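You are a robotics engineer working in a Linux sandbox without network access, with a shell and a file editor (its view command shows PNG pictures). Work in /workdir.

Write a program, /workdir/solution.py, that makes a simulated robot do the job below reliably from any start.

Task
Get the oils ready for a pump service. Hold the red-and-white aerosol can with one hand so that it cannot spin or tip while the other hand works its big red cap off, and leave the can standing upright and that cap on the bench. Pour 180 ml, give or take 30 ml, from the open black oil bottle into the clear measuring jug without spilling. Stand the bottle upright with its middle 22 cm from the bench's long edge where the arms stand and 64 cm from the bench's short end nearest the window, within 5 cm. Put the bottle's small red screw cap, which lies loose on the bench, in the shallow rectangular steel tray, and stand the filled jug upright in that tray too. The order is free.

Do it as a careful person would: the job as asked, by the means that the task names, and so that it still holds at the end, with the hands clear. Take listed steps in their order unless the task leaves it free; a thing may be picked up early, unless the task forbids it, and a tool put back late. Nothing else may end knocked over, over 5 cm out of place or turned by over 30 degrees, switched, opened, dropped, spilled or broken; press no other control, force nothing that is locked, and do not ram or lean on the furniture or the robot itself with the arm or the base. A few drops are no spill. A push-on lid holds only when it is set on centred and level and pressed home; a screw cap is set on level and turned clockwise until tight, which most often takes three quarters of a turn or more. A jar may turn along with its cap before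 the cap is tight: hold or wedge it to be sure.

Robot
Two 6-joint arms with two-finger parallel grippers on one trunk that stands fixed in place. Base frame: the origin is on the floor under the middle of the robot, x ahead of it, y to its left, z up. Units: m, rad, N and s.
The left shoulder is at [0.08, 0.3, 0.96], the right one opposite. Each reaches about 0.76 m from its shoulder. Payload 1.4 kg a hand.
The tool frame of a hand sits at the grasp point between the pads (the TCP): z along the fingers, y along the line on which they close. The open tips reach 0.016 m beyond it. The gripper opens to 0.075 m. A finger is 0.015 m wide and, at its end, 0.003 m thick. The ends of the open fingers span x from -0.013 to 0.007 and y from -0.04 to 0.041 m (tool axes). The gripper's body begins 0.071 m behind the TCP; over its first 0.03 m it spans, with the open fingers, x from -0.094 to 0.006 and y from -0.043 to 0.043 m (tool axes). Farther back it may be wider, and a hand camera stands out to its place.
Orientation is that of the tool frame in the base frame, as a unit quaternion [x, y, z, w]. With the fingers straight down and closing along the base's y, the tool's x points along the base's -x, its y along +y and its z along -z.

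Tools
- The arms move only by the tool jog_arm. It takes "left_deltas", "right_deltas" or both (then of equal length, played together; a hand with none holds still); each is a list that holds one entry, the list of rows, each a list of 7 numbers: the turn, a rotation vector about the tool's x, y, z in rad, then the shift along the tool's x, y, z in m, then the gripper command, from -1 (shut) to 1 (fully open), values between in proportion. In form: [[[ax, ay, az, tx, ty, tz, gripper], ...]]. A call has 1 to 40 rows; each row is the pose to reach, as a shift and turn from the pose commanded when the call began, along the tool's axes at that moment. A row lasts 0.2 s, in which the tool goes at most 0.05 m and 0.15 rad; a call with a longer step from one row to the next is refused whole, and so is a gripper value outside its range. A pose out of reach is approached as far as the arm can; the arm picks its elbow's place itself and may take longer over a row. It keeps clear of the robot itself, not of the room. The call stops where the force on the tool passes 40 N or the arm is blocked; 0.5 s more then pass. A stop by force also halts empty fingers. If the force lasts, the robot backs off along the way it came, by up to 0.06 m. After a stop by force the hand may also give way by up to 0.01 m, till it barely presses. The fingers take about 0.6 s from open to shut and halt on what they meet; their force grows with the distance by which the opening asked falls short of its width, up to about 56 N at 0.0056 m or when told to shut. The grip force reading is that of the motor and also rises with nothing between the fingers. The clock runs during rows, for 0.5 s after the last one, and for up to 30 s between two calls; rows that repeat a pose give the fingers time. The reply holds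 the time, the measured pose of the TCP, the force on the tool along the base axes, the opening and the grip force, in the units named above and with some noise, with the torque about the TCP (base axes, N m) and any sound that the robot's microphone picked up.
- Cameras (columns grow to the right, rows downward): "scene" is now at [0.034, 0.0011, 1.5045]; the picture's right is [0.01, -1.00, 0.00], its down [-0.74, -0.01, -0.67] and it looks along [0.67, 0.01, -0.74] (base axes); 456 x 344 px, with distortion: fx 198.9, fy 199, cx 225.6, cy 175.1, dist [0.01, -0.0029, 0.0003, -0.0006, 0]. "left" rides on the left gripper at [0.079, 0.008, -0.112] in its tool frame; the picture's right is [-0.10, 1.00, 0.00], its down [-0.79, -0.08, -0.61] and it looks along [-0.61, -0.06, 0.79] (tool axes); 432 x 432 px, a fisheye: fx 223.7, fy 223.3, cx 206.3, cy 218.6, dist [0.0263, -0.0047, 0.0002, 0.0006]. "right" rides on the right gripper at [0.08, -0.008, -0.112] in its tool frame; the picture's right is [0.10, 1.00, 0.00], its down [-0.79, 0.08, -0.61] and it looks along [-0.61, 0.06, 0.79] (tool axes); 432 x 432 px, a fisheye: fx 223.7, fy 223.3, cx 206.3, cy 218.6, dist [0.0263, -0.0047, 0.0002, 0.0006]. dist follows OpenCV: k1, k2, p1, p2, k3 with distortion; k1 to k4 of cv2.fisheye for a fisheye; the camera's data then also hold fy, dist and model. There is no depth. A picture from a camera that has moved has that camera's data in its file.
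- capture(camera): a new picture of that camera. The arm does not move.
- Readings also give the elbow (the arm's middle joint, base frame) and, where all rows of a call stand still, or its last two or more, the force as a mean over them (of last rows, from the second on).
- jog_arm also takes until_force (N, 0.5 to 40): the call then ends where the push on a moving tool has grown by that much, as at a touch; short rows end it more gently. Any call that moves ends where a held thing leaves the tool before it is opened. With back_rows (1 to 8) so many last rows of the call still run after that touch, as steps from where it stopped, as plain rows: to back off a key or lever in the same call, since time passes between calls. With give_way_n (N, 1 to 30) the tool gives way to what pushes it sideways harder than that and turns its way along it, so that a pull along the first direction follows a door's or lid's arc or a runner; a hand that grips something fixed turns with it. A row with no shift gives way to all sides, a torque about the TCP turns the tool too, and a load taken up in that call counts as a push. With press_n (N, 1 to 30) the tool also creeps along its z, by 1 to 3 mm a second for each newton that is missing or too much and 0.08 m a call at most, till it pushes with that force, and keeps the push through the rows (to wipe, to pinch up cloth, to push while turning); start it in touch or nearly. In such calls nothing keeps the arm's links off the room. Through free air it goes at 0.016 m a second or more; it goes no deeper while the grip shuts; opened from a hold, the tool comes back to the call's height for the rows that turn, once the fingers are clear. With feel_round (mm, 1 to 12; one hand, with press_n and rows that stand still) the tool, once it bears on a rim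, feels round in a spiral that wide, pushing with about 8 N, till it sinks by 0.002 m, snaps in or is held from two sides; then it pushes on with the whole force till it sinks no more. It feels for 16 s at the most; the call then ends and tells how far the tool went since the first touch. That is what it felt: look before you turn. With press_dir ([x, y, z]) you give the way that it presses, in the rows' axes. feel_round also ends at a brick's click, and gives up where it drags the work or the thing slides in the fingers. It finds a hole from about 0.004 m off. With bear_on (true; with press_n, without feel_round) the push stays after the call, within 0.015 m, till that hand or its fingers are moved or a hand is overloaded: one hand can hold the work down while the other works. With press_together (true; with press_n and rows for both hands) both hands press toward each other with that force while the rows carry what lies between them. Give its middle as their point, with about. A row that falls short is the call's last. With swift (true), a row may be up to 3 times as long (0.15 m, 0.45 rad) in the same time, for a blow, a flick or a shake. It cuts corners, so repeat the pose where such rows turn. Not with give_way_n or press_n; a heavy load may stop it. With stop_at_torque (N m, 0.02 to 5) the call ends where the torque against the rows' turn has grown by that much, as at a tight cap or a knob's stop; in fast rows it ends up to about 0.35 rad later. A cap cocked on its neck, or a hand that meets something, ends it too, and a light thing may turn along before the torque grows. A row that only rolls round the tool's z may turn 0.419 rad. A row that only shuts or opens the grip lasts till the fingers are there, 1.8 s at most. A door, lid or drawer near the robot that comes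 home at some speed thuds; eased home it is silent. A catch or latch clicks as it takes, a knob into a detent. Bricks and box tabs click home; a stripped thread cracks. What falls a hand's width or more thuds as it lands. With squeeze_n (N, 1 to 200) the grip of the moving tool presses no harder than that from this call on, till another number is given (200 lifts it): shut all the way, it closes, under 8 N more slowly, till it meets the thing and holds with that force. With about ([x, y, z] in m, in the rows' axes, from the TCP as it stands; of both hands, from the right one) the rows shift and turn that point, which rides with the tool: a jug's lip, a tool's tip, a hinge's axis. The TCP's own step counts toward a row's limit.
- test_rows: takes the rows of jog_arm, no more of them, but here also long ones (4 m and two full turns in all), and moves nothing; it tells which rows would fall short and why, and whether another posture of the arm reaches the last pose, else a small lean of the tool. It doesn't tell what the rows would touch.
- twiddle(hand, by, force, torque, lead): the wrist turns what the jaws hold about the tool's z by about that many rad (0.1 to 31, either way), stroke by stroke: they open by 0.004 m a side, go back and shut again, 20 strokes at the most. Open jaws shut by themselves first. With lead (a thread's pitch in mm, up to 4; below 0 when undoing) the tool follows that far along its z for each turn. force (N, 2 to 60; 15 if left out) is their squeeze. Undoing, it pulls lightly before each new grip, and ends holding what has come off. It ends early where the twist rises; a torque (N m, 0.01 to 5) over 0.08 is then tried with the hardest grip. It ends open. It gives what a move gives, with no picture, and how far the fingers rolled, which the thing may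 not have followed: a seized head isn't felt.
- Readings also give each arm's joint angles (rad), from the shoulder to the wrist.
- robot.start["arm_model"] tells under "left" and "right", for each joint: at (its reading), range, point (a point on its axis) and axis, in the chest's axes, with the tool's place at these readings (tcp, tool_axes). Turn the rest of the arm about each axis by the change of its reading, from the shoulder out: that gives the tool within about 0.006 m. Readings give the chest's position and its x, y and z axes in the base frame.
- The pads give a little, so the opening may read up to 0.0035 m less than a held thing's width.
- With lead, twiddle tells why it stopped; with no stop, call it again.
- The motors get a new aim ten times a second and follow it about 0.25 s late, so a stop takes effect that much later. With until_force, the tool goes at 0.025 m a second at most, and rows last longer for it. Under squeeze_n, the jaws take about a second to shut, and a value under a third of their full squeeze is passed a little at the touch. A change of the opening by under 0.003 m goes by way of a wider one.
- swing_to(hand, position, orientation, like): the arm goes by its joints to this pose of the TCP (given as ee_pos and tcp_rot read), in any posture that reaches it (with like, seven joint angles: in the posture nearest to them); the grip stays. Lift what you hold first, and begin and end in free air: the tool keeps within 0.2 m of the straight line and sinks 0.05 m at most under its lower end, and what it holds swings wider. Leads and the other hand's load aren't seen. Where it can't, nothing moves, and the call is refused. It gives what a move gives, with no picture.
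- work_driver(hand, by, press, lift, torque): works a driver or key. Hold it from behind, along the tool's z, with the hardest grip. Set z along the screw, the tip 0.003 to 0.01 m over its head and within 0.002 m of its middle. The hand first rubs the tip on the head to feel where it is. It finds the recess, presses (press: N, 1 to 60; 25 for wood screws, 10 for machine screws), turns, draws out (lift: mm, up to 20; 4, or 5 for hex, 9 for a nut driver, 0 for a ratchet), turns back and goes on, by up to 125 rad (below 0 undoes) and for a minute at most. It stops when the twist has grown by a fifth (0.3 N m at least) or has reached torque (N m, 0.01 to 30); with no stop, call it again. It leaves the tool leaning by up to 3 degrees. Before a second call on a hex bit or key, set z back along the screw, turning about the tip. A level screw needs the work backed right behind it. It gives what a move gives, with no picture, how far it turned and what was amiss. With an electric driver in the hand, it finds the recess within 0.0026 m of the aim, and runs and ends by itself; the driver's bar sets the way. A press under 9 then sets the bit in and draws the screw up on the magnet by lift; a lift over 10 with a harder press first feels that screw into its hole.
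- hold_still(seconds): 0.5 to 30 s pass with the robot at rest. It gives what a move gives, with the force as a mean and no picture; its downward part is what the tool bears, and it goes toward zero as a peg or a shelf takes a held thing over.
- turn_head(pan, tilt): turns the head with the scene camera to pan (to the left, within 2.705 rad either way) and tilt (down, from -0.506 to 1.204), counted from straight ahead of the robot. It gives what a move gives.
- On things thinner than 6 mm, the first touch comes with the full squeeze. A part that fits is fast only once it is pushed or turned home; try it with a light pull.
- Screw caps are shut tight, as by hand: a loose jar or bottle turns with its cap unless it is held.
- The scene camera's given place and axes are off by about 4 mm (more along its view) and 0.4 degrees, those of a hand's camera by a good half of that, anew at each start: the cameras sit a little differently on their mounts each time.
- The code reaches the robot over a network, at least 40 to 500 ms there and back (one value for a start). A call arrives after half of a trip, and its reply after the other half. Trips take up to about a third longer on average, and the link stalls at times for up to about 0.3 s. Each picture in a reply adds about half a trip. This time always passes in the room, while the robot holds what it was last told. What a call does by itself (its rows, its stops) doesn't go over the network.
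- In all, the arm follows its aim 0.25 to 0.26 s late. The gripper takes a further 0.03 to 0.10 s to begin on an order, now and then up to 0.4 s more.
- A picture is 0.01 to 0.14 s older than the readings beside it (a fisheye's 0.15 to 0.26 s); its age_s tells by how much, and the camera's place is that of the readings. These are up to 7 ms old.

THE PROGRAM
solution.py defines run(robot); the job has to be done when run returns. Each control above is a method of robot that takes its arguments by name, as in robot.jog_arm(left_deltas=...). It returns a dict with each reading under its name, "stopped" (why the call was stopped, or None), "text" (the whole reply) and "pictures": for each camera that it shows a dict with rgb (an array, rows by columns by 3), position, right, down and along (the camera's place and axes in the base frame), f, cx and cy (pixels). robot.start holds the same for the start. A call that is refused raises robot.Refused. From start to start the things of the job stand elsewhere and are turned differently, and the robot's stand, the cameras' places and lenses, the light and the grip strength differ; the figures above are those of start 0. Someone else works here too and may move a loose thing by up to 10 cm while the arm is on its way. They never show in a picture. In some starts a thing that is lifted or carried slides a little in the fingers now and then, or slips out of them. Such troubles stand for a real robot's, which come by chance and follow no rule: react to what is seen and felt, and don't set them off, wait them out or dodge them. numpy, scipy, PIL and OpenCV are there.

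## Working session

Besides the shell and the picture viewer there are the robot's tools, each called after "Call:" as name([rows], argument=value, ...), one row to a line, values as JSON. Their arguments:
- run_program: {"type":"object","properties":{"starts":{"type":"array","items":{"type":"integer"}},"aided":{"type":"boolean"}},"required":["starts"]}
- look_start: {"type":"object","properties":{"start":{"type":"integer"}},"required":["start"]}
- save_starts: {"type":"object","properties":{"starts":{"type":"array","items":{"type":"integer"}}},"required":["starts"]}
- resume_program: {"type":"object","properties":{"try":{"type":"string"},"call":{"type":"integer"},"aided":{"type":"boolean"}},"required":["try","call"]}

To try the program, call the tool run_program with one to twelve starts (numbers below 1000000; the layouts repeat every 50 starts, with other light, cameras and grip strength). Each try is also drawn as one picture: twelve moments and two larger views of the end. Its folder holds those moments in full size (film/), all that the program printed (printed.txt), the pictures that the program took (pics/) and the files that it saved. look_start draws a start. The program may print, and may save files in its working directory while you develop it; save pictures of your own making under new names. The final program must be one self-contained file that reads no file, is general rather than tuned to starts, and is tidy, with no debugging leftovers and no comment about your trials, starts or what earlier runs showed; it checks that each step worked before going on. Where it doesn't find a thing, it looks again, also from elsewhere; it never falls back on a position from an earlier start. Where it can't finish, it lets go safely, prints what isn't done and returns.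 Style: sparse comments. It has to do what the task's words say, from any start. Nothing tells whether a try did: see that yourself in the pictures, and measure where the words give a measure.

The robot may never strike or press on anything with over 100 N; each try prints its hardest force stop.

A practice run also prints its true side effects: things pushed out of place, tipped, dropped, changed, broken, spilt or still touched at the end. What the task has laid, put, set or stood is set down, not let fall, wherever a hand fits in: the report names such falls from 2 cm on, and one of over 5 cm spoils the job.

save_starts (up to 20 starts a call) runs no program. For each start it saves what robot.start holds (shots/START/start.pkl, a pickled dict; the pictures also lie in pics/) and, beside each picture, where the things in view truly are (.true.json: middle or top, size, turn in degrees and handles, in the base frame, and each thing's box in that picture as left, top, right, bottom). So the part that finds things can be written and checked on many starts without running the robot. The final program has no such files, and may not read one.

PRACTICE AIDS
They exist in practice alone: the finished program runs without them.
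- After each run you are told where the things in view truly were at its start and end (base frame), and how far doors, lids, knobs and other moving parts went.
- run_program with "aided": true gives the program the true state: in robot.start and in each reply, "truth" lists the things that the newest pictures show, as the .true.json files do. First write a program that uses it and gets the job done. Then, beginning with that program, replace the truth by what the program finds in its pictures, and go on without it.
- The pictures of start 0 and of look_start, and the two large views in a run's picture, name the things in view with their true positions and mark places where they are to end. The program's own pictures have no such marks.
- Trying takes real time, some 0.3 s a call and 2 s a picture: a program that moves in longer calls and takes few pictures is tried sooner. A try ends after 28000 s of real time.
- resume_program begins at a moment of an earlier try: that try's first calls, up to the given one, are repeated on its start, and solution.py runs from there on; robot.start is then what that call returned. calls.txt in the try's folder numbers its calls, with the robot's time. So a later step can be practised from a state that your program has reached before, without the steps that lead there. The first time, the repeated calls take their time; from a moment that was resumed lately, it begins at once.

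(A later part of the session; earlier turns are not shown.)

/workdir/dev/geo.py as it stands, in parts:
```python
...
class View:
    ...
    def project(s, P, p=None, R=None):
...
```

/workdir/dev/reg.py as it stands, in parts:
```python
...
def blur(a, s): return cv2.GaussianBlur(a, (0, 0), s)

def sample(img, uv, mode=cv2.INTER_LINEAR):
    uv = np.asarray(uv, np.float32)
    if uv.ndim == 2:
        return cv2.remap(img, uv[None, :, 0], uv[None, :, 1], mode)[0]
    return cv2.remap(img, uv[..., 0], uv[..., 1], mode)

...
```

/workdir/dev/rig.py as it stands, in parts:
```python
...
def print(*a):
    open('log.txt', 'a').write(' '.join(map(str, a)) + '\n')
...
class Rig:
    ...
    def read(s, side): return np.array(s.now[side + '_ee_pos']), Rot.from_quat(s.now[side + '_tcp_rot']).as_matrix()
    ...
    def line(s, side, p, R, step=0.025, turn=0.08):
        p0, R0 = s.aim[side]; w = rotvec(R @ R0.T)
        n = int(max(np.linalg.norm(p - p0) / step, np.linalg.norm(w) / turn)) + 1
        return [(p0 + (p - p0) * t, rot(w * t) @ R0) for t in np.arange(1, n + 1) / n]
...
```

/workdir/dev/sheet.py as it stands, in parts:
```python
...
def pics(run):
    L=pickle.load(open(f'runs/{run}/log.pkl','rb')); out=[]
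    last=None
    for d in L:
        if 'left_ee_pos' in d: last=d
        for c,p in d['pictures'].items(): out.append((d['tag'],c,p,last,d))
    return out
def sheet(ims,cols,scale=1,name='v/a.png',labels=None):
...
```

```bash
cd /workdir/dev; cat rig.py mk.sh e6.py sheet.py tr.py
```

```text
SIDES = ('left', 'right')

class Calibration:
    """Joint offsets and camera mount errors, fitted to hand pictures registered on the bench."""
    SIGMA = np.r_[np.tile(np.r_[.02, .02, .03, .05, .03, .04, [.002] * 3, [.003] * 3], 2), [.004] * 3, [.006] * 3]

    def __init__(s):
        s.x, s.seen = np.zeros(30), []

    def offsets(s, side): return s.x[12 * SIDES.index(side):][:6]

    def shift(s, side, q, p, R):
        (p0, R0), (p1, R1) = fk(side, q), fk(side, q + s.offsets(side))
        D = R1 @ R0.T
        return p1 + D @ (p - p0), D @ R

    def hand_camera(s, side, q, p, R):
        p, R = s.shift(side, q, p, R)
        m = s.x[12 * SIDES.index(side) + 6:][:6]
        return p + R @ m[:3], R @ rot(m[3:])

    def scene_camera(s, p, R):
        return p + R @ s.x[24:27], R @ rot(s.x[27:])

    def add(s, side, q, p0, R0, p, R, H, S):
        s.seen.append((side, q, p0, R0, p, R, np.linalg.inv(np.linalg.inv(H + np.eye(6)) + np.diag([.0007 ** 2] * 3 + [.002 ** 2] * 3)), S, s.x[24:].copy()))
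        for _ in range(3):
            N, g = np.diag(s.SIGMA ** -2), -s.x / s.SIGMA ** 2
            for side, q, p0, R0, p, R, W, S, then in s.seen:
                c, C = s.hand_camera(side, q, p0, R0)
                o, axes, _, _ = chain(side, q + s.offsets(side))
                A, k = np.zeros((6, 30)), 12 * SIDES.index(side)
                A[:, k:k + 6] = np.vstack([np.cross(axes, c - o).T, axes.T])
                A[:, k + 6:k + 12] = np.kron(np.eye(2), C)
                A[:, 24:] = -S
                r = np.r_[p - c, rotvec(R @ C.T)] + S @ (s.x[24:] - then)
                W = W / (1 + r @ W @ r / 40)
                N += A.T @ W @ A
                g += A.T @ W @ r
            s.x = s.x + np.linalg.solve(N, g)

def print(*a):
    open('log.txt', 'a').write(' '.join(map(str, a)) + '\n')
import pickle
def mm(v): return np.round(np.asarray(v) * 1000, 1)
def deg(v): return np.round(np.degrees(v), 1)

class Rig:
    def __init__(s, robot):
        s.robot, s.now, s.cal = robot, robot.start, Calibration()
        s.cmd = {side: s.read(side) for side in SIDES}
        s.aim = {side: s.pose(side) for side in SIDES}
        s.bias = {side: np.zeros(6) for side in SIDES}
        s.grip = {side: 1.0 if s.now[side + '_grip_width'] > 0.073 else -1.0 for side in SIDES}
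        s.load = {side: 0. for side in SIDES}
        s.log = []; s.keep('start', robot.start)
    def keep(s, tag, rep):
        d = dict(rep); d['tag'] = tag; d['cal'] = s.cal.x.copy(); s.log.append(d)
    def save(s):
        pickle.dump(s.log, open('log.pkl', 'wb'))
        pickle.dump(dict({k: v for k, v in s.__dict__.items() if k not in ('robot', 'log', 'cal', 'scene')}, cal=s.cal.__dict__, scene=s.scene.__dict__), open('state.pkl', 'wb'))
    def read(s, side): return np.array(s.now[side + '_ee_pos']), Rot.from_quat(s.now[side + '_tcp_rot']).as_matrix()
    def q(s, side): return joints(side, s.now[side + '_joint angles'])
    def pose(s, side): return s.cal.shift(side, s.q(side), *s.read(side))
    def width(s, side): return s.now[side + '_grip_width']
    def sag(s, side, q):
        o, axes, p, _ = chain(side, q)
        return np.cross(axes, p - o)[:, 2] / [80, 80, 80, 20, 10, 10]
    def weigh(s, side):
        q = ik(side, *s.pose(side)); d = s.sag(side, q)
        v = fk(side, q + d)[0][2] - fk(side, q)[0][2]
        s.load[side] += (s.error(side)[2] + s.bias[side][2]) / v; s.bias[side] = np.zeros(6)
        print('load', s.load[side], 'mm/N', mm(v))
        s.play({side: [s.aim[side]] * 3}, 'weigh')
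    def motor(s, side, p, R):
        q = ik(side, p, R)
        if q is None: raise ValueError(f'unreachable {p}')
        p, R = fk(side, q - s.cal.offsets(side) + s.load[side] * s.sag(side, q))
        return p + s.bias[side][:3], rot(s.bias[side][3:]) @ R
    def play(s, paths, tag='', **kw):
        n = max(len(v) for v in paths.values())
        for i in range(0, n, 40):
            args, end = {}, {}
            for side, path in paths.items():
                path = (path + [path[-1]] * (n - len(path)))[i:i + 40]
                poses = [s.motor(side, *w) for w in path]
                p0, R0 = s.cmd[side]
                args[side + '_deltas'] = [[[*map(float, rotvec(R0.T @ R)), *map(float, R0.T @ (p - p0)), float(s.grip[side])] for p, R in poses]]
                end[side] = path[-1], poses[-1]
            s.now = rep = s.robot.jog_arm(**args, **kw)
            s.keep(tag, rep)
            for side in paths:
                s.aim[side], s.cmd[side] = end[side]
                e = s.error(side)
                print(tag, side[0], 't', rep['clock'], 'p', mm(s.pose(side)[0]), 'err', mm(e[:3]), deg(e[3:]), 'F', rep[side + '_force'], 'T', rep[side + '_wrist_torque'], 'w', s.width(side), rep[side + '_grasp_force'], rep['stopped'] or '', [(k, rep[k]) for k in rep if 'sound' in k or 'heard' in k] or '')
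            if rep['stopped']:
                print(rep['text'])
                for side in paths: s.cmd[side], s.aim[side], s.bias[side] = s.read(side), s.pose(side), np.zeros(6)
                return False
        return True
    def error(s, side):
        (p, R), (p1, R1) = s.pose(side), s.aim[side]
        return np.r_[p1 - p, rotvec(R1 @ R.T)]
    def settle(s, side, tol=0.0015, tries=3):
        for _ in range(tries):
            e = s.error(side)
            if np.linalg.norm(e[:3]) < tol and np.linalg.norm(e[3:]) < 10 * tol: break
            s.bias[side] = s.bias[side] + e
            s.play({side: [s.aim[side]] * 2}, 'settle')
    def line(s, side, p, R, step=0.025, turn=0.08):
        p0, R0 = s.aim[side]; w = rotvec(R @ R0.T)
        n = int(max(np.linalg.norm(p - p0) / step, np.linalg.norm(w) / turn)) + 1
        return [(p0 + (p - p0) * t, rot(w * t) @ R0) for t in np.arange(1, n + 1) / n]
    def jline(s, side, *qs):
        q0 = ik(side, *s.aim[side]); out = []
        for q in qs:
            q = np.array(q, float)
            n = int(max(np.abs(q - q0).sum() / 0.11, np.abs(q - q0)[:3].max() / 0.06)) + 1
            out += [fk(side, q0 + (q - q0) * t) for t in np.arange(1, n + 1) / n]; q0 = q
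        return out
    def check(s, side, p, R, tag):
        q = ik(side, np.array(p), R)
        if q is None or (q - s.cal.offsets(side) < LOW).any() or (q - s.cal.offsets(side) > HIGH).any(): raise ValueError(f'UNREACHABLE {tag} {q}')
        return q
    def go(s, side, p, R=None, tag='go', step=0.025, turn=0.08, **kw):
        R = s.aim[side][1] if R is None else R
        s.check(side, p, R, tag)
        return s.play({side: s.line(side, np.array(p), R, step, turn)}, tag, **kw)
    def jgo(s, side, p, R, tag='jgo', **kw):
        return s.play({side: s.jline(side, s.check(side, p, R, tag))}, tag, **kw)
    def hand(s, side, g, n=4, **kw):
        s.grip[side] = g
        return s.play({side: [s.aim[side]] * n}, 'grip', **kw)
    def park(s, side): return s.play({side: s.jline(side, [1.1 if side == 'left' else -1.1, -0.3, 1.7, 0.9, 0, 0])}, 'park')
    def rise(s):
        P = {}
        for side, m in (('left', 1), ('right', -1)):
            a = s.q(side); a[1] -= 0.75
            P[side] = s.jline(side, a, [m * 1.1, -0.3, 1.7, 0.9, 0, 0])
        s.play(P, 'park')
    def snap(s, cam, tag=None):
        rep = s.robot.capture(camera=cam); s.keep(tag or cam, rep)
        if 'truth' in rep: s.truth = rep['truth']
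        v = View(rep['pictures'][cam]); v.read = v.p, v.R
        v.p, v.R = s.cal.scene_camera(v.p, v.R) if cam == 'scene' else s.cal.hand_camera(cam, s.q(cam), v.p, v.R)
        s.log[-1]['pose'] = v.p, v.R
        return v
    def survey(s):
        s.now = s.robot.turn_head(pan=0, tilt=1.0)
        s.scene = s.snap('scene'); s.T0 = s.truth
    def look(s, side, tag=None):
        v = s.snap(side, tag); sc = s.scene
        sc.p, sc.R = s.cal.scene_camera(*sc.read)
        uv = sc.project(GRID)
        ref = sample(log_grey(sc.rgb), uv, cv2.INTER_CUBIC)
        strip = [t for t in s.T0 if t['name'].startswith('front')][0]['top']
        ok = (GX > strip[0] - 0.12) & (GY > strip[1] - 0.72) & (GX < strip[0] + 0.8) & (uv > 2).all(-1) & (uv < [453, 341]).all(-1)
        free = free_pixels(v, side)
        R = coarse(v, ref, ok, free, v.p, v.R) if not any(o[0] == side for o in s.cal.seen) else v.R
        r = refine(v, ref, ok, free, v.p, v.R, R, None, sc.p)
        if r is None or r[5] < 0.25: print('look failed', r and r[4:]); return v
        p, R, H, S, good, frac = r
        print('look', side, mm(p - v.p), deg(rotvec(R @ v.R.T)), '%.3f %.2f' % (good, frac))
        s.cal.add(side, s.q(side), *v.read, p, R, H, S @ np.kron(np.eye(2), sc.R))
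        e = s.error(side)
        if not s.load[side]: s.aim[side] = s.cal.shift(side, s.q(side), s.cmd[side][0] - s.bias[side][:3], rot(-s.bias[side][3:]) @ s.cmd[side][1])
        v.p, v.R = s.cal.hand_camera(side, s.q(side), *v.read)
        s.log[-1]['pose'] = v.p, v.R
        return v
    def calibrate(s):
        for side, m in (('left', 1), ('right', -1)):
            for p, az, dip, roll in (((0.38, 0.3, 1.06), 0, 1.3, 0), ((0.45, 0.2, 1.1), -0.3, 0.9, 0.8), ((0.45, 0.25, 1.1), 0.2, 0.9, -0.8), ((0.5, 0.15, 1.1), -0.6, 0.8, 0)):
                s.jgo(side, (p[0], m * p[1], p[2]), tool_R(m * az, dip, m * roll), 'cal'); s.look(side)
            s.park(side)
        print('cal', deg(s.cal.offsets('left')), deg(s.cal.offsets('right')), mm(s.cal.x[24:27]), deg(s.cal.x[27:]))
def thing(T, name, k=0):
    return [t for t in T if t['name'] == name and 'centre' in t][k]
def resume(robot, run):
    x = Rig(robot); now = x.now
    d = pickle.load(open(f'/workdir/runs/{run}/state.pkl', 'rb')); x.cal.__dict__.update(d.pop('cal')); x.scene = View.__new__(View); x.scene.__dict__.update(d.pop('scene'))
    x.__dict__.update(d); x.now = now if 'left_ee_pos' in now else x.now
    return x
#!/bin/bash
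cd /workdir; cat dev/geo.py dev/kin.py dev/reg.py dev/rig.py $1 > solution.py
cat >> solution.py <<'F'
def run(robot):
    import traceback
    x = Rig(robot) if not RESUME else resume(robot, RESUME)
    try: main(x)
    except Exception: print(traceback.format_exc())
    x.save()
F
RESUME = None
def main(x):
    x.rise(); x.survey(); x.calibrate()
    b = thing(x.T0, 'motor oil bottle'); B = np.array(b['centre']); az = np.radians(b['yaw'])
    j = thing(x.T0, 'measuring jug'); J = np.array(j['centre']) - 0.014 * Rz(np.radians(j['yaw']))[:, 0]
    ul = unit((J - base_of('left')) * [1, 1, 0]); p = J - 0.15 * ul; p[2] = 0.89
    x.jgo('left', p + [0, 0, 0.1], tool_R(np.arctan2(ul[1], ul[0]), 0.8)); x.look('left')
    x.go('left', p, tool_R(np.arctan2(ul[1], ul[0]), 0.7)); x.look('left')
    u = Rz(az)[:, 0]
    R = tool_R(az, 0.25); g = B - 0.01 * u; g[2] = 0.87
    x.jgo('right', g - 0.12 * u + [0, 0, 0.2], tool_R(az, 0.7)); x.look('right')
    x.go('right', g - 0.10 * u + [0, 0, 0.02], tool_R(az, 0.6)); x.settle('right'); x.snap('right')
    x.go('right', g - 0.05 * u, tool_R(az, 0.42)); x.settle('right'); x.snap('right')
    x.go('right', g, R, step=0.01); x.snap('right')
    x.hand('right', -1); x.snap('right')
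    lip = R.T @ (np.r_[B[:2], 0.995] - g)
    x.go('right', g + [0, 0, 0.12], R, step=0.01); x.weigh('right'); x.snap('right')
    az2 = 0.6; n = Rz(az2)[:, 1]
    def at(t):
        Rt = Rz(az2) @ Rx(-t) @ Rz(-az) @ R
        mouth = J - 0.02 * n; mouth[2] = 0.925 + 0.075 + 0.1 * max(0, np.cos(t)) ** 2
        mouth -= n * 0.1 * max(0, 1 - t / 0.7)
        return mouth - Rt @ lip, Rt
    x.go('right', *at(0)); x.settle('right'); x.snap('left')
    x.play({'right': [at(t) for t in np.radians(np.arange(2, 51, 3))]}); x.settle('right')
    for t in list(range(55, 80, 5)) + list(range(80, 101, 2)):
        x.play({'right': x.line('right', *at(np.radians(t)), turn=0.03) + [at(np.radians(t))] * 10}, f'tilt{t}')
        x.snap('left', f't{t}')
    x.snap('scene'); x.snap('right')
    x.play({'right': [at(t) for t in np.radians(np.arange(100, -1, -4))]}); x.snap('left'); x.snap('scene')
import sys,pickle,cv2,numpy as np
def pics(run):
    L=pickle.load(open(f'runs/{run}/log.pkl','rb')); out=[]
    last=None
    for d in L:
        if 'left_ee_pos' in d: last=d
        for c,p in d['pictures'].items(): out.append((d['tag'],c,p,last,d))
    return out
def sheet(ims,cols,scale=1,name='v/a.png',labels=None):
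    ims=[cv2.resize(np.ascontiguousarray(m),None,fx=scale,fy=scale,interpolation=cv2.INTER_CUBIC if scale>1 else cv2.INTER_AREA) for m in ims]
    ims=[m if m.ndim==3 else cv2.cvtColor(m,cv2.COLOR_GRAY2RGB) for m in ims]
    h=max(m.shape[0] for m in ims); w=max(m.shape[1] for m in ims)
    W=np.zeros((h*-(-len(ims)//cols),w*cols,3),'u1')
    for i,m in enumerate(ims):
        if labels: cv2.putText(m,str(labels[i]),(3,14),0,0.5,(255,255,0),1)
        W[h*(i//cols):h*(i//cols)+m.shape[0],w*(i%cols):w*(i%cols)+m.shape[1]]=m
    cv2.imwrite(name,W[...,::-1])
if __name__=='__main__':
    P=pics(sys.argv[1]); cols=int(sys.argv[2]); sc=float(sys.argv[3])
    idx=eval(sys.argv[4]) if len(sys.argv)>4 else range(len(P))
    sheet([P[i][2]['rgb'] if P[i][1]=='scene' else P[i][2]['rgb'][::-1,::-1] for i in idx],cols,sc,labels=[f'{i%len(P)} {P[i][0]}' for i in idx])
import pickle,sys
L=pickle.load(open(f'runs/{sys.argv[1]}/log.pkl','rb')); names=sys.argv[2].split(','); last=None; t=0
for d in L:
    t=d.get('clock',t)
    o=[f"{x['name'][:3]} {x['centre']} y{x['yaw']:.0f} t{x['tilt']}"+''.join(f' {k}={v}' for k,v in x.items() if k not in('name','centre','yaw','tilt','size','box','foot_top_z','handles')) for x in d.get('truth',[]) if 'centre' in x and 'size' in x and (x['name'][:3] if x['name']!='lid' else 'big' if x['size'][0]>.05 else 'sma') in names]
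    if o!=last and o: print(t,d['tag'],' | '.join(o)); last=o
```

View /workdir/start0/pics/000_scene.png

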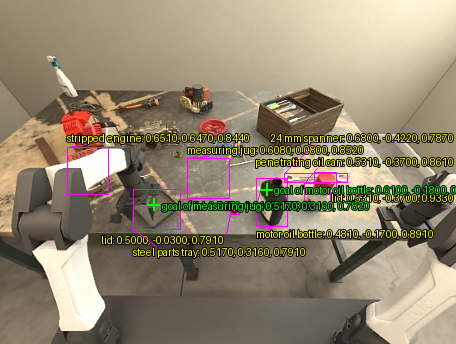

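```bash
cd /workdir; python dev/sheet.py 009_start0 4 1 "[9,10,21,28,32,34,36,39]"; ls runs/009_start0; cat shots/0/pics/000_scene.true.json | python -c "
import json,sys
for t in json.load(sys.stdin): print(t)" 2>/dev/null || head -c 3000 shots/0/pics/000_scene.true.json
```

```text
calls.txt
film
film.png
log.pkl
log.txt
pics
printed.txt
solution.py
state.pkl
time_s
things
```

View /workdir/v/a.png

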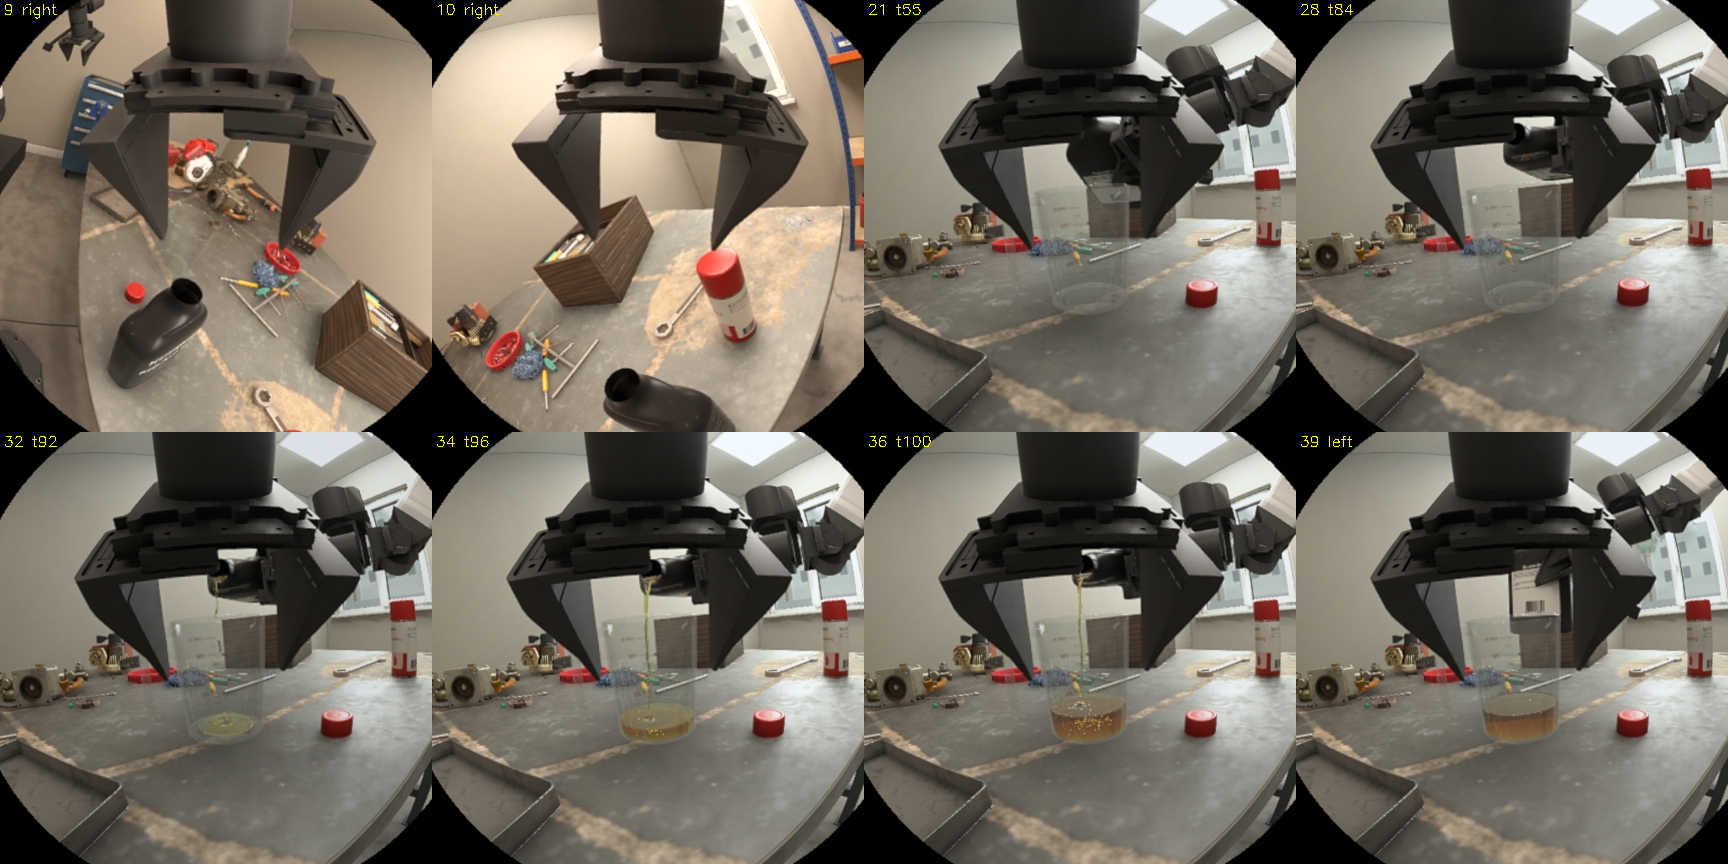

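```bash
cd /workdir; cat > dev/t11.py <<'E'
import sys; sys.path.insert(0,'dev')
from sheet import *
exec(open('dev/geo.py').read()); exec(open('dev/kin.py').read())
P=pics('009_start0')
ims=[]
for i in (28,32,33,34,35,36,39):
    tag,c,pic,last,d=P[i]
    ims.append(pic['rgb'][::-1,::-1][160:330,150:300])
print(P[39][4]['pose'][0], [t for t in P[39][4]['truth'] if 'jug' in t['name'] or 'bottle' in t['name']])
sheet(ims,4,3.2)
E
python dev/t11.py
```

```text
[0.34563155 0.18905922 0.90499537] [{'name': 'motor oil bottle', 'centre': [0.682, -0.031, 1.015], 'size': [0.117, 0.058, 0.223], 'yaw': 34.0, 'tilt': 3, 'foot_top_z': [0.9, 1.129]}, {'name': 'measuring jug', 'centre': [0.608, 0.08, 0.852], 'size': [0.173, 0.12, 0.145], 'yaw': 90.0, 'tilt': 0, 'foot_top_z': [0.78, 0.925], 'handles': [[0.608, 0.16, 0.86]]}]
```

View /workdir/v/a.png

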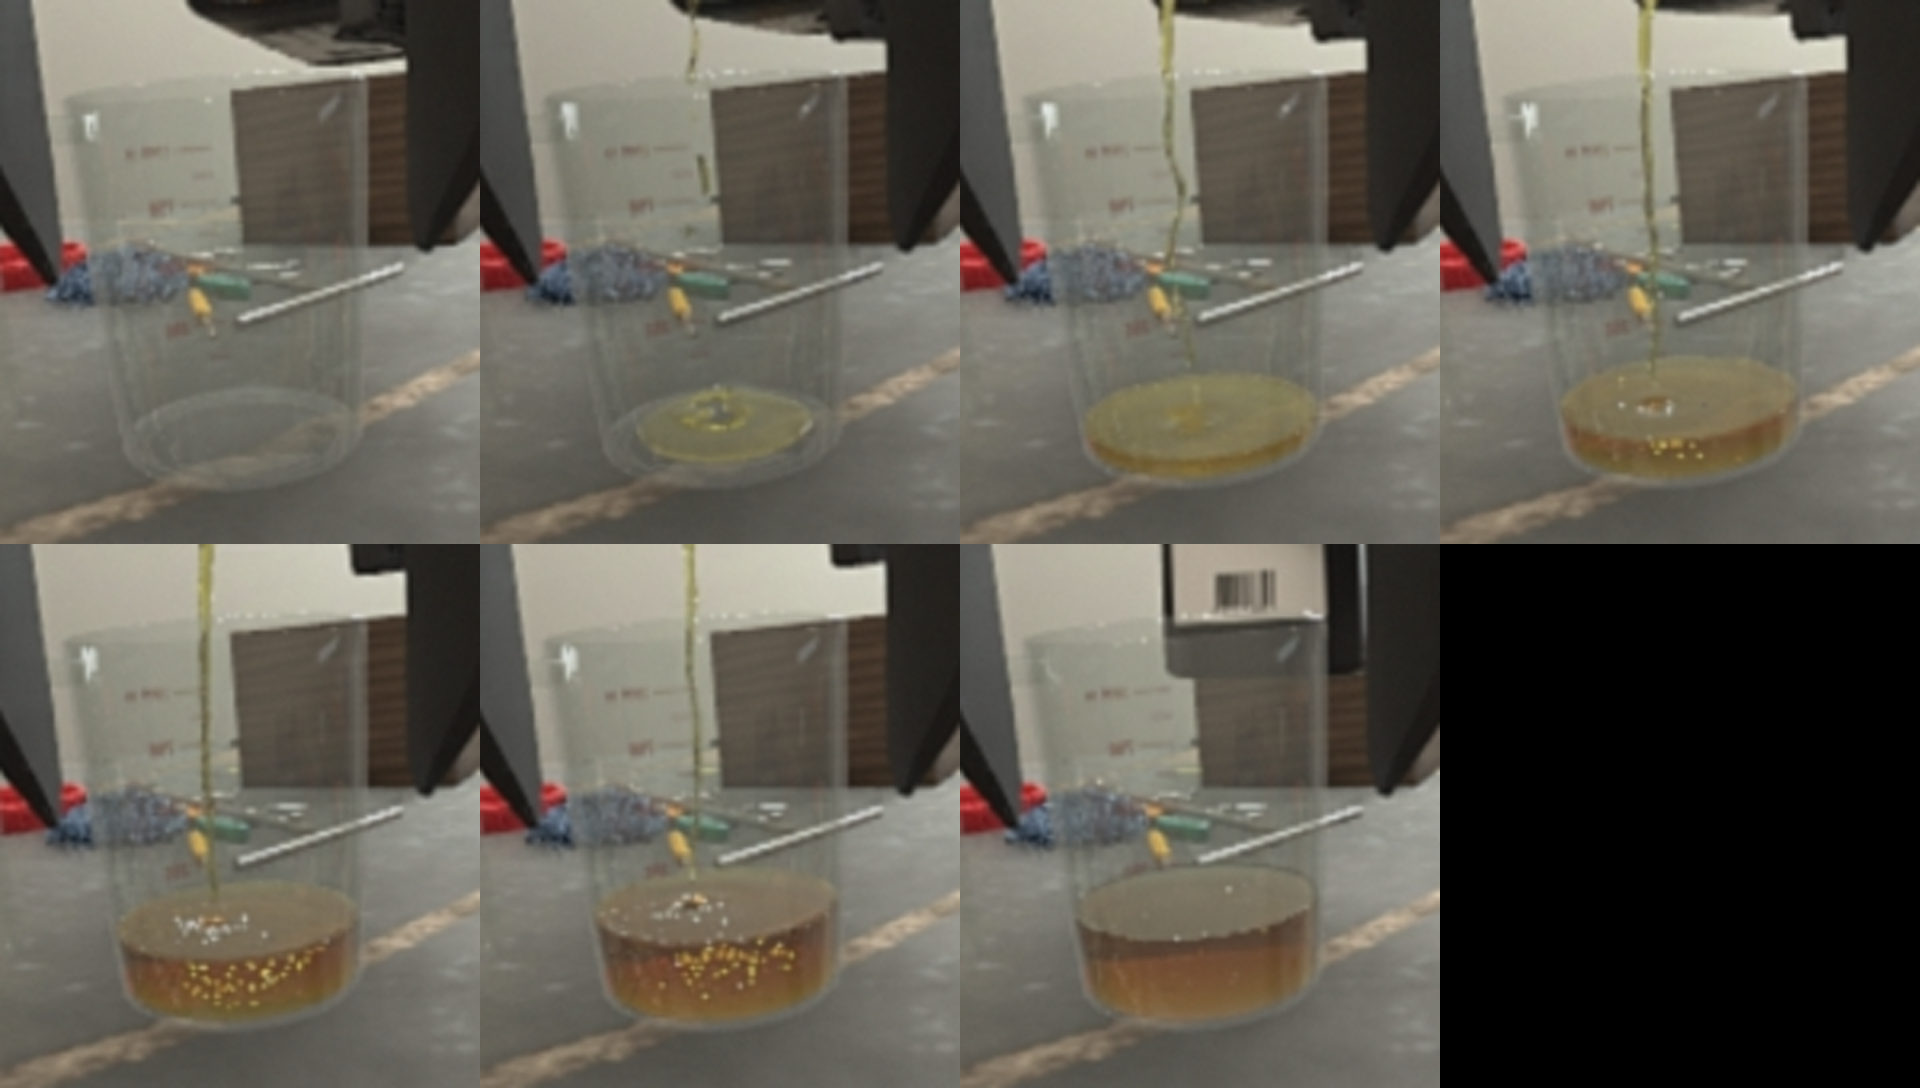

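```bash
cd /workdir; cat > dev/t12.py <<'E'
import sys; sys.path.insert(0,'dev')
from sheet import *
exec(open('dev/geo.py').read()); exec(open('dev/kin.py').read()); exec(open('dev/reg.py').read())
from scipy.optimize import minimize
P=pics('009_start0')
def view(i):
    v=View(P[i][2]); v.p,v.R=P[i][4]['pose']; return v
e=view(28)
def yel(rgb):
    L=np.log(rgb.astype('f4')+8); return (L[...,0]+L[...,1])/2-L[...,2]
a=np.linspace(0,2*np.pi,72,endpoint=False)
ring=np.stack([np.cos(a),np.sin(a),0*a],-1)
ims=[]
for i in (33,34,35,36,39):
    v=view(i)
    D=yel(v.rgb)-yel(e.rgb)
    ims.append(np.clip(D[::-1,::-1][230:330,170:290]*200+30,0,255).astype('u1'))
v=view(39); im=cv2.resize(v.rgb,None,fx=8,fy=8,interpolation=cv2.INTER_CUBIC)
J=np.array([.608,.066,0])
for z,r,c in ((.783,.046,(0,255,0)),(.78,.049,(0,255,255)),(.815,.049,(255,0,0)),(.925,.06,(0,0,255))):
    for u in v.project(J+ring*r+[0,0,z]): cv2.circle(im,tuple(np.int32((u+.5)*8-.5)),2,c,-1)
im=im[::-1,::-1][160*8:330*8,150*8:300*8]
cv2.imwrite('v/b.png',im[...,::-1])
sheet(ims,3,4)
E
python dev/t12.py
```

```text
(no output)
```

View /workdir/v/a.png

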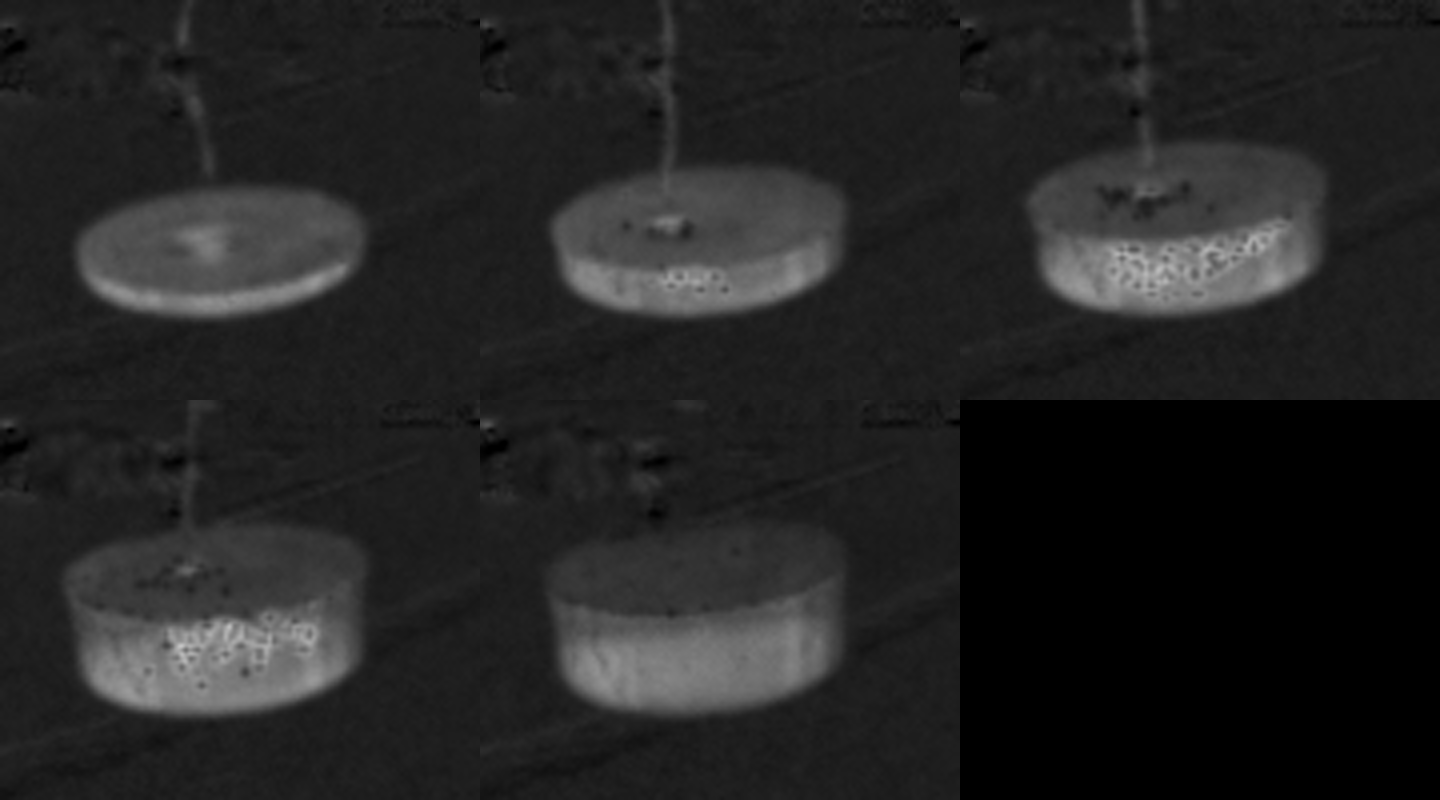

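View /workdir/v/b.png

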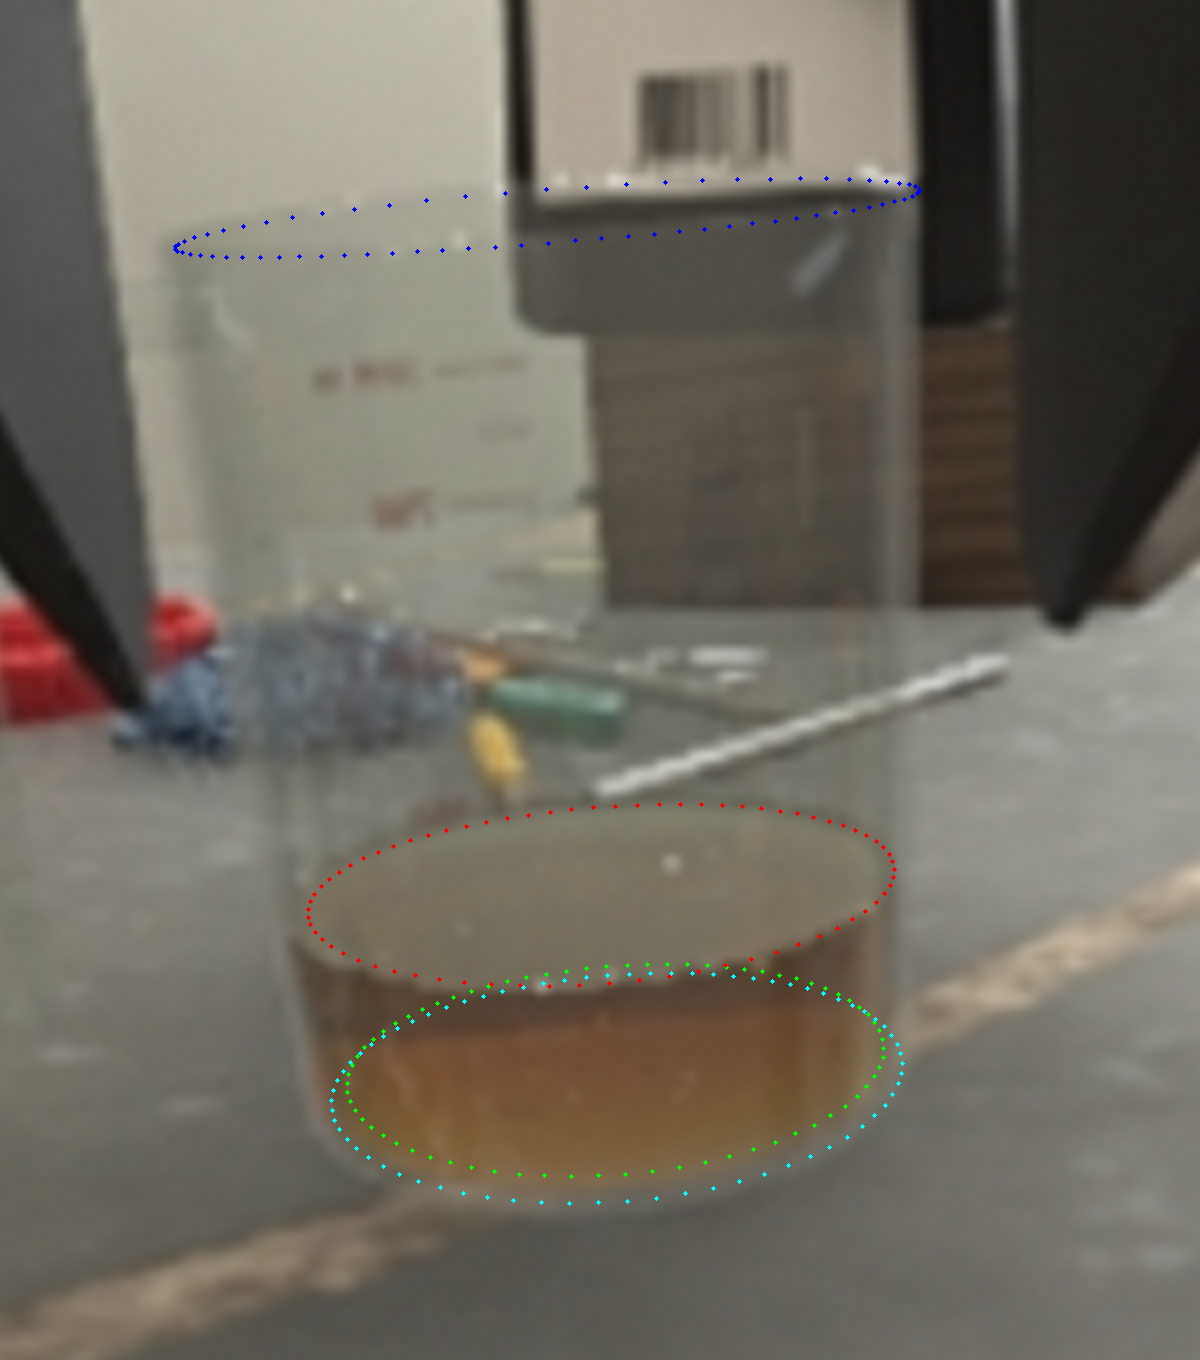

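```bash
cd /workdir; cat > dev/t12.py <<'E'
import sys; sys.path.insert(0,'dev')
from sheet import *
exec(open('dev/geo.py').read()); exec(open('dev/kin.py').read()); exec(open('dev/reg.py').read())
from scipy.optimize import minimize
P=pics('009_start0')
def view(i):
    v=View(P[i][2]); v.p,v.R=P[i][4]['pose']; return v
e=view(28)
def yel(rgb):
    L=rgb.astype('f4'); return (L[...,0]+L[...,1])/2-L[...,2]
a=np.linspace(0,2*np.pi,72,endpoint=False)
ring=np.stack([np.cos(a),np.sin(a),0*a],-1)
def mask(v,pts,box):
    uv=(v.project(pts)-box[:2]+.5)*8-.5
    m=np.zeros((box[3]*8,box[2]*8),'u1'); cv2.fillConvexPoly(m,cv2.convexHull(np.int32(np.rint(uv*16))),255,8,4)
    return blur(cv2.resize(m.astype('f4')/255,None,fx=1/8,fy=1/8,interpolation=cv2.INTER_AREA),.8)
box=np.array([432-290,432-330,120,100])
for i in (33,34,35,36,39):
    v=view(i)
    D=(yel(v.rgb)-yel(e.rgb))[box[1]:box[1]+box[3],box[0]:box[0]+box[2]].ravel()
    def cost(x,free):
        X,Y,r0,h=x[:4]/1000; z0=x[4]/1000 if free else .783
        top=ring*(r0+.075*h)+[X,Y,z0+h]; bot=ring*r0+[X,Y,z0]
        t=mask(v,top,box).ravel(); b=mask(v,np.r_[top,bot],box).ravel()
        A=np.stack([t,b-t,1-b],1); c=np.linalg.lstsq(A,D,rcond=None)[0]
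        return np.abs(A@c-D).sum()
    for free in (0,1):
        x0=np.array([608,68,47,{33:5,34:15,35:24,36:30,39:32}[i],783.])
        r=minimize(cost,x0,args=(free,),method='Nelder-Mead',options=dict(initial_simplex=x0+np.vstack([np.zeros(5),2*np.eye(5)]),xatol=.05,fatol=1))
        X,Y,r0,h,z0=r.x; r1=r0+.075*h
        print(i,free,r.x.round(1),round(r.fun),'V',round(np.pi*h/3*(r0*r0+r0*r1+r1*r1)/1000))
# marks
v=view(28)
ang=np.radians(np.linspace(50,-50,300)); zz=np.linspace(.93,.78,450)
A,Z=np.meshgrid(ang,zz); r=.0495+(Z-.78)*.072
pts=np.stack([.607+r*np.cos(A),.0685+r*np.sin(A),Z],-1)
im=np.mean([sample(view(i).rgb.astype('f4'),v.project(pts),cv2.INTER_CUBIC) for i in range(21,31)],0)
red=im[...,0]-im[...,1]
out=np.hstack([np.clip((im-60)*2,0,255),np.repeat(np.clip(red*8+100,0,255)[...,None],3,2)]).astype('u1')
out=cv2.resize(out,None,fx=2,fy=2)
for z in range(0,150,10): cv2.putText(out,str(z),(590,int((150-z)*6)+4),0,.4,(255,255,0),1); cv2.line(out,(580,(150-z)*6),(588,(150-z)*6),(255,255,0))
cv2.imwrite('v/a.png',out[...,::-1])
E
python dev/t12.py
```

```text
33 0 [606.1  69.3  47.5   7.5 782.4] 18346 V 54
33 1 [607.3  68.7  47.7   7.6 782.4] 18347 V 55
34 0 [606.1  69.4  47.7  15.6 783.1] 20010 V 115
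34 1 [607.7  68.7  48.   15.8 782.2] 20012 V 117
35 0 [606.1  69.5  47.3  25.3 782.8] 25077 V 185
35 1 [607.3  69.   47.5  25.3 782.5] 25076 V 187
36 0 [605.4  69.9  47.3  31.6 782.4] 29719 V 234
36 1 [606.3  69.3  47.5  31.7 782.6] 29720 V 236
39 0 [606.7  69.5  47.7  27.  787. ] 25014 V 201
39 1 [611.3  67.2  48.3  27.6 780.6] 25008 V 212
```

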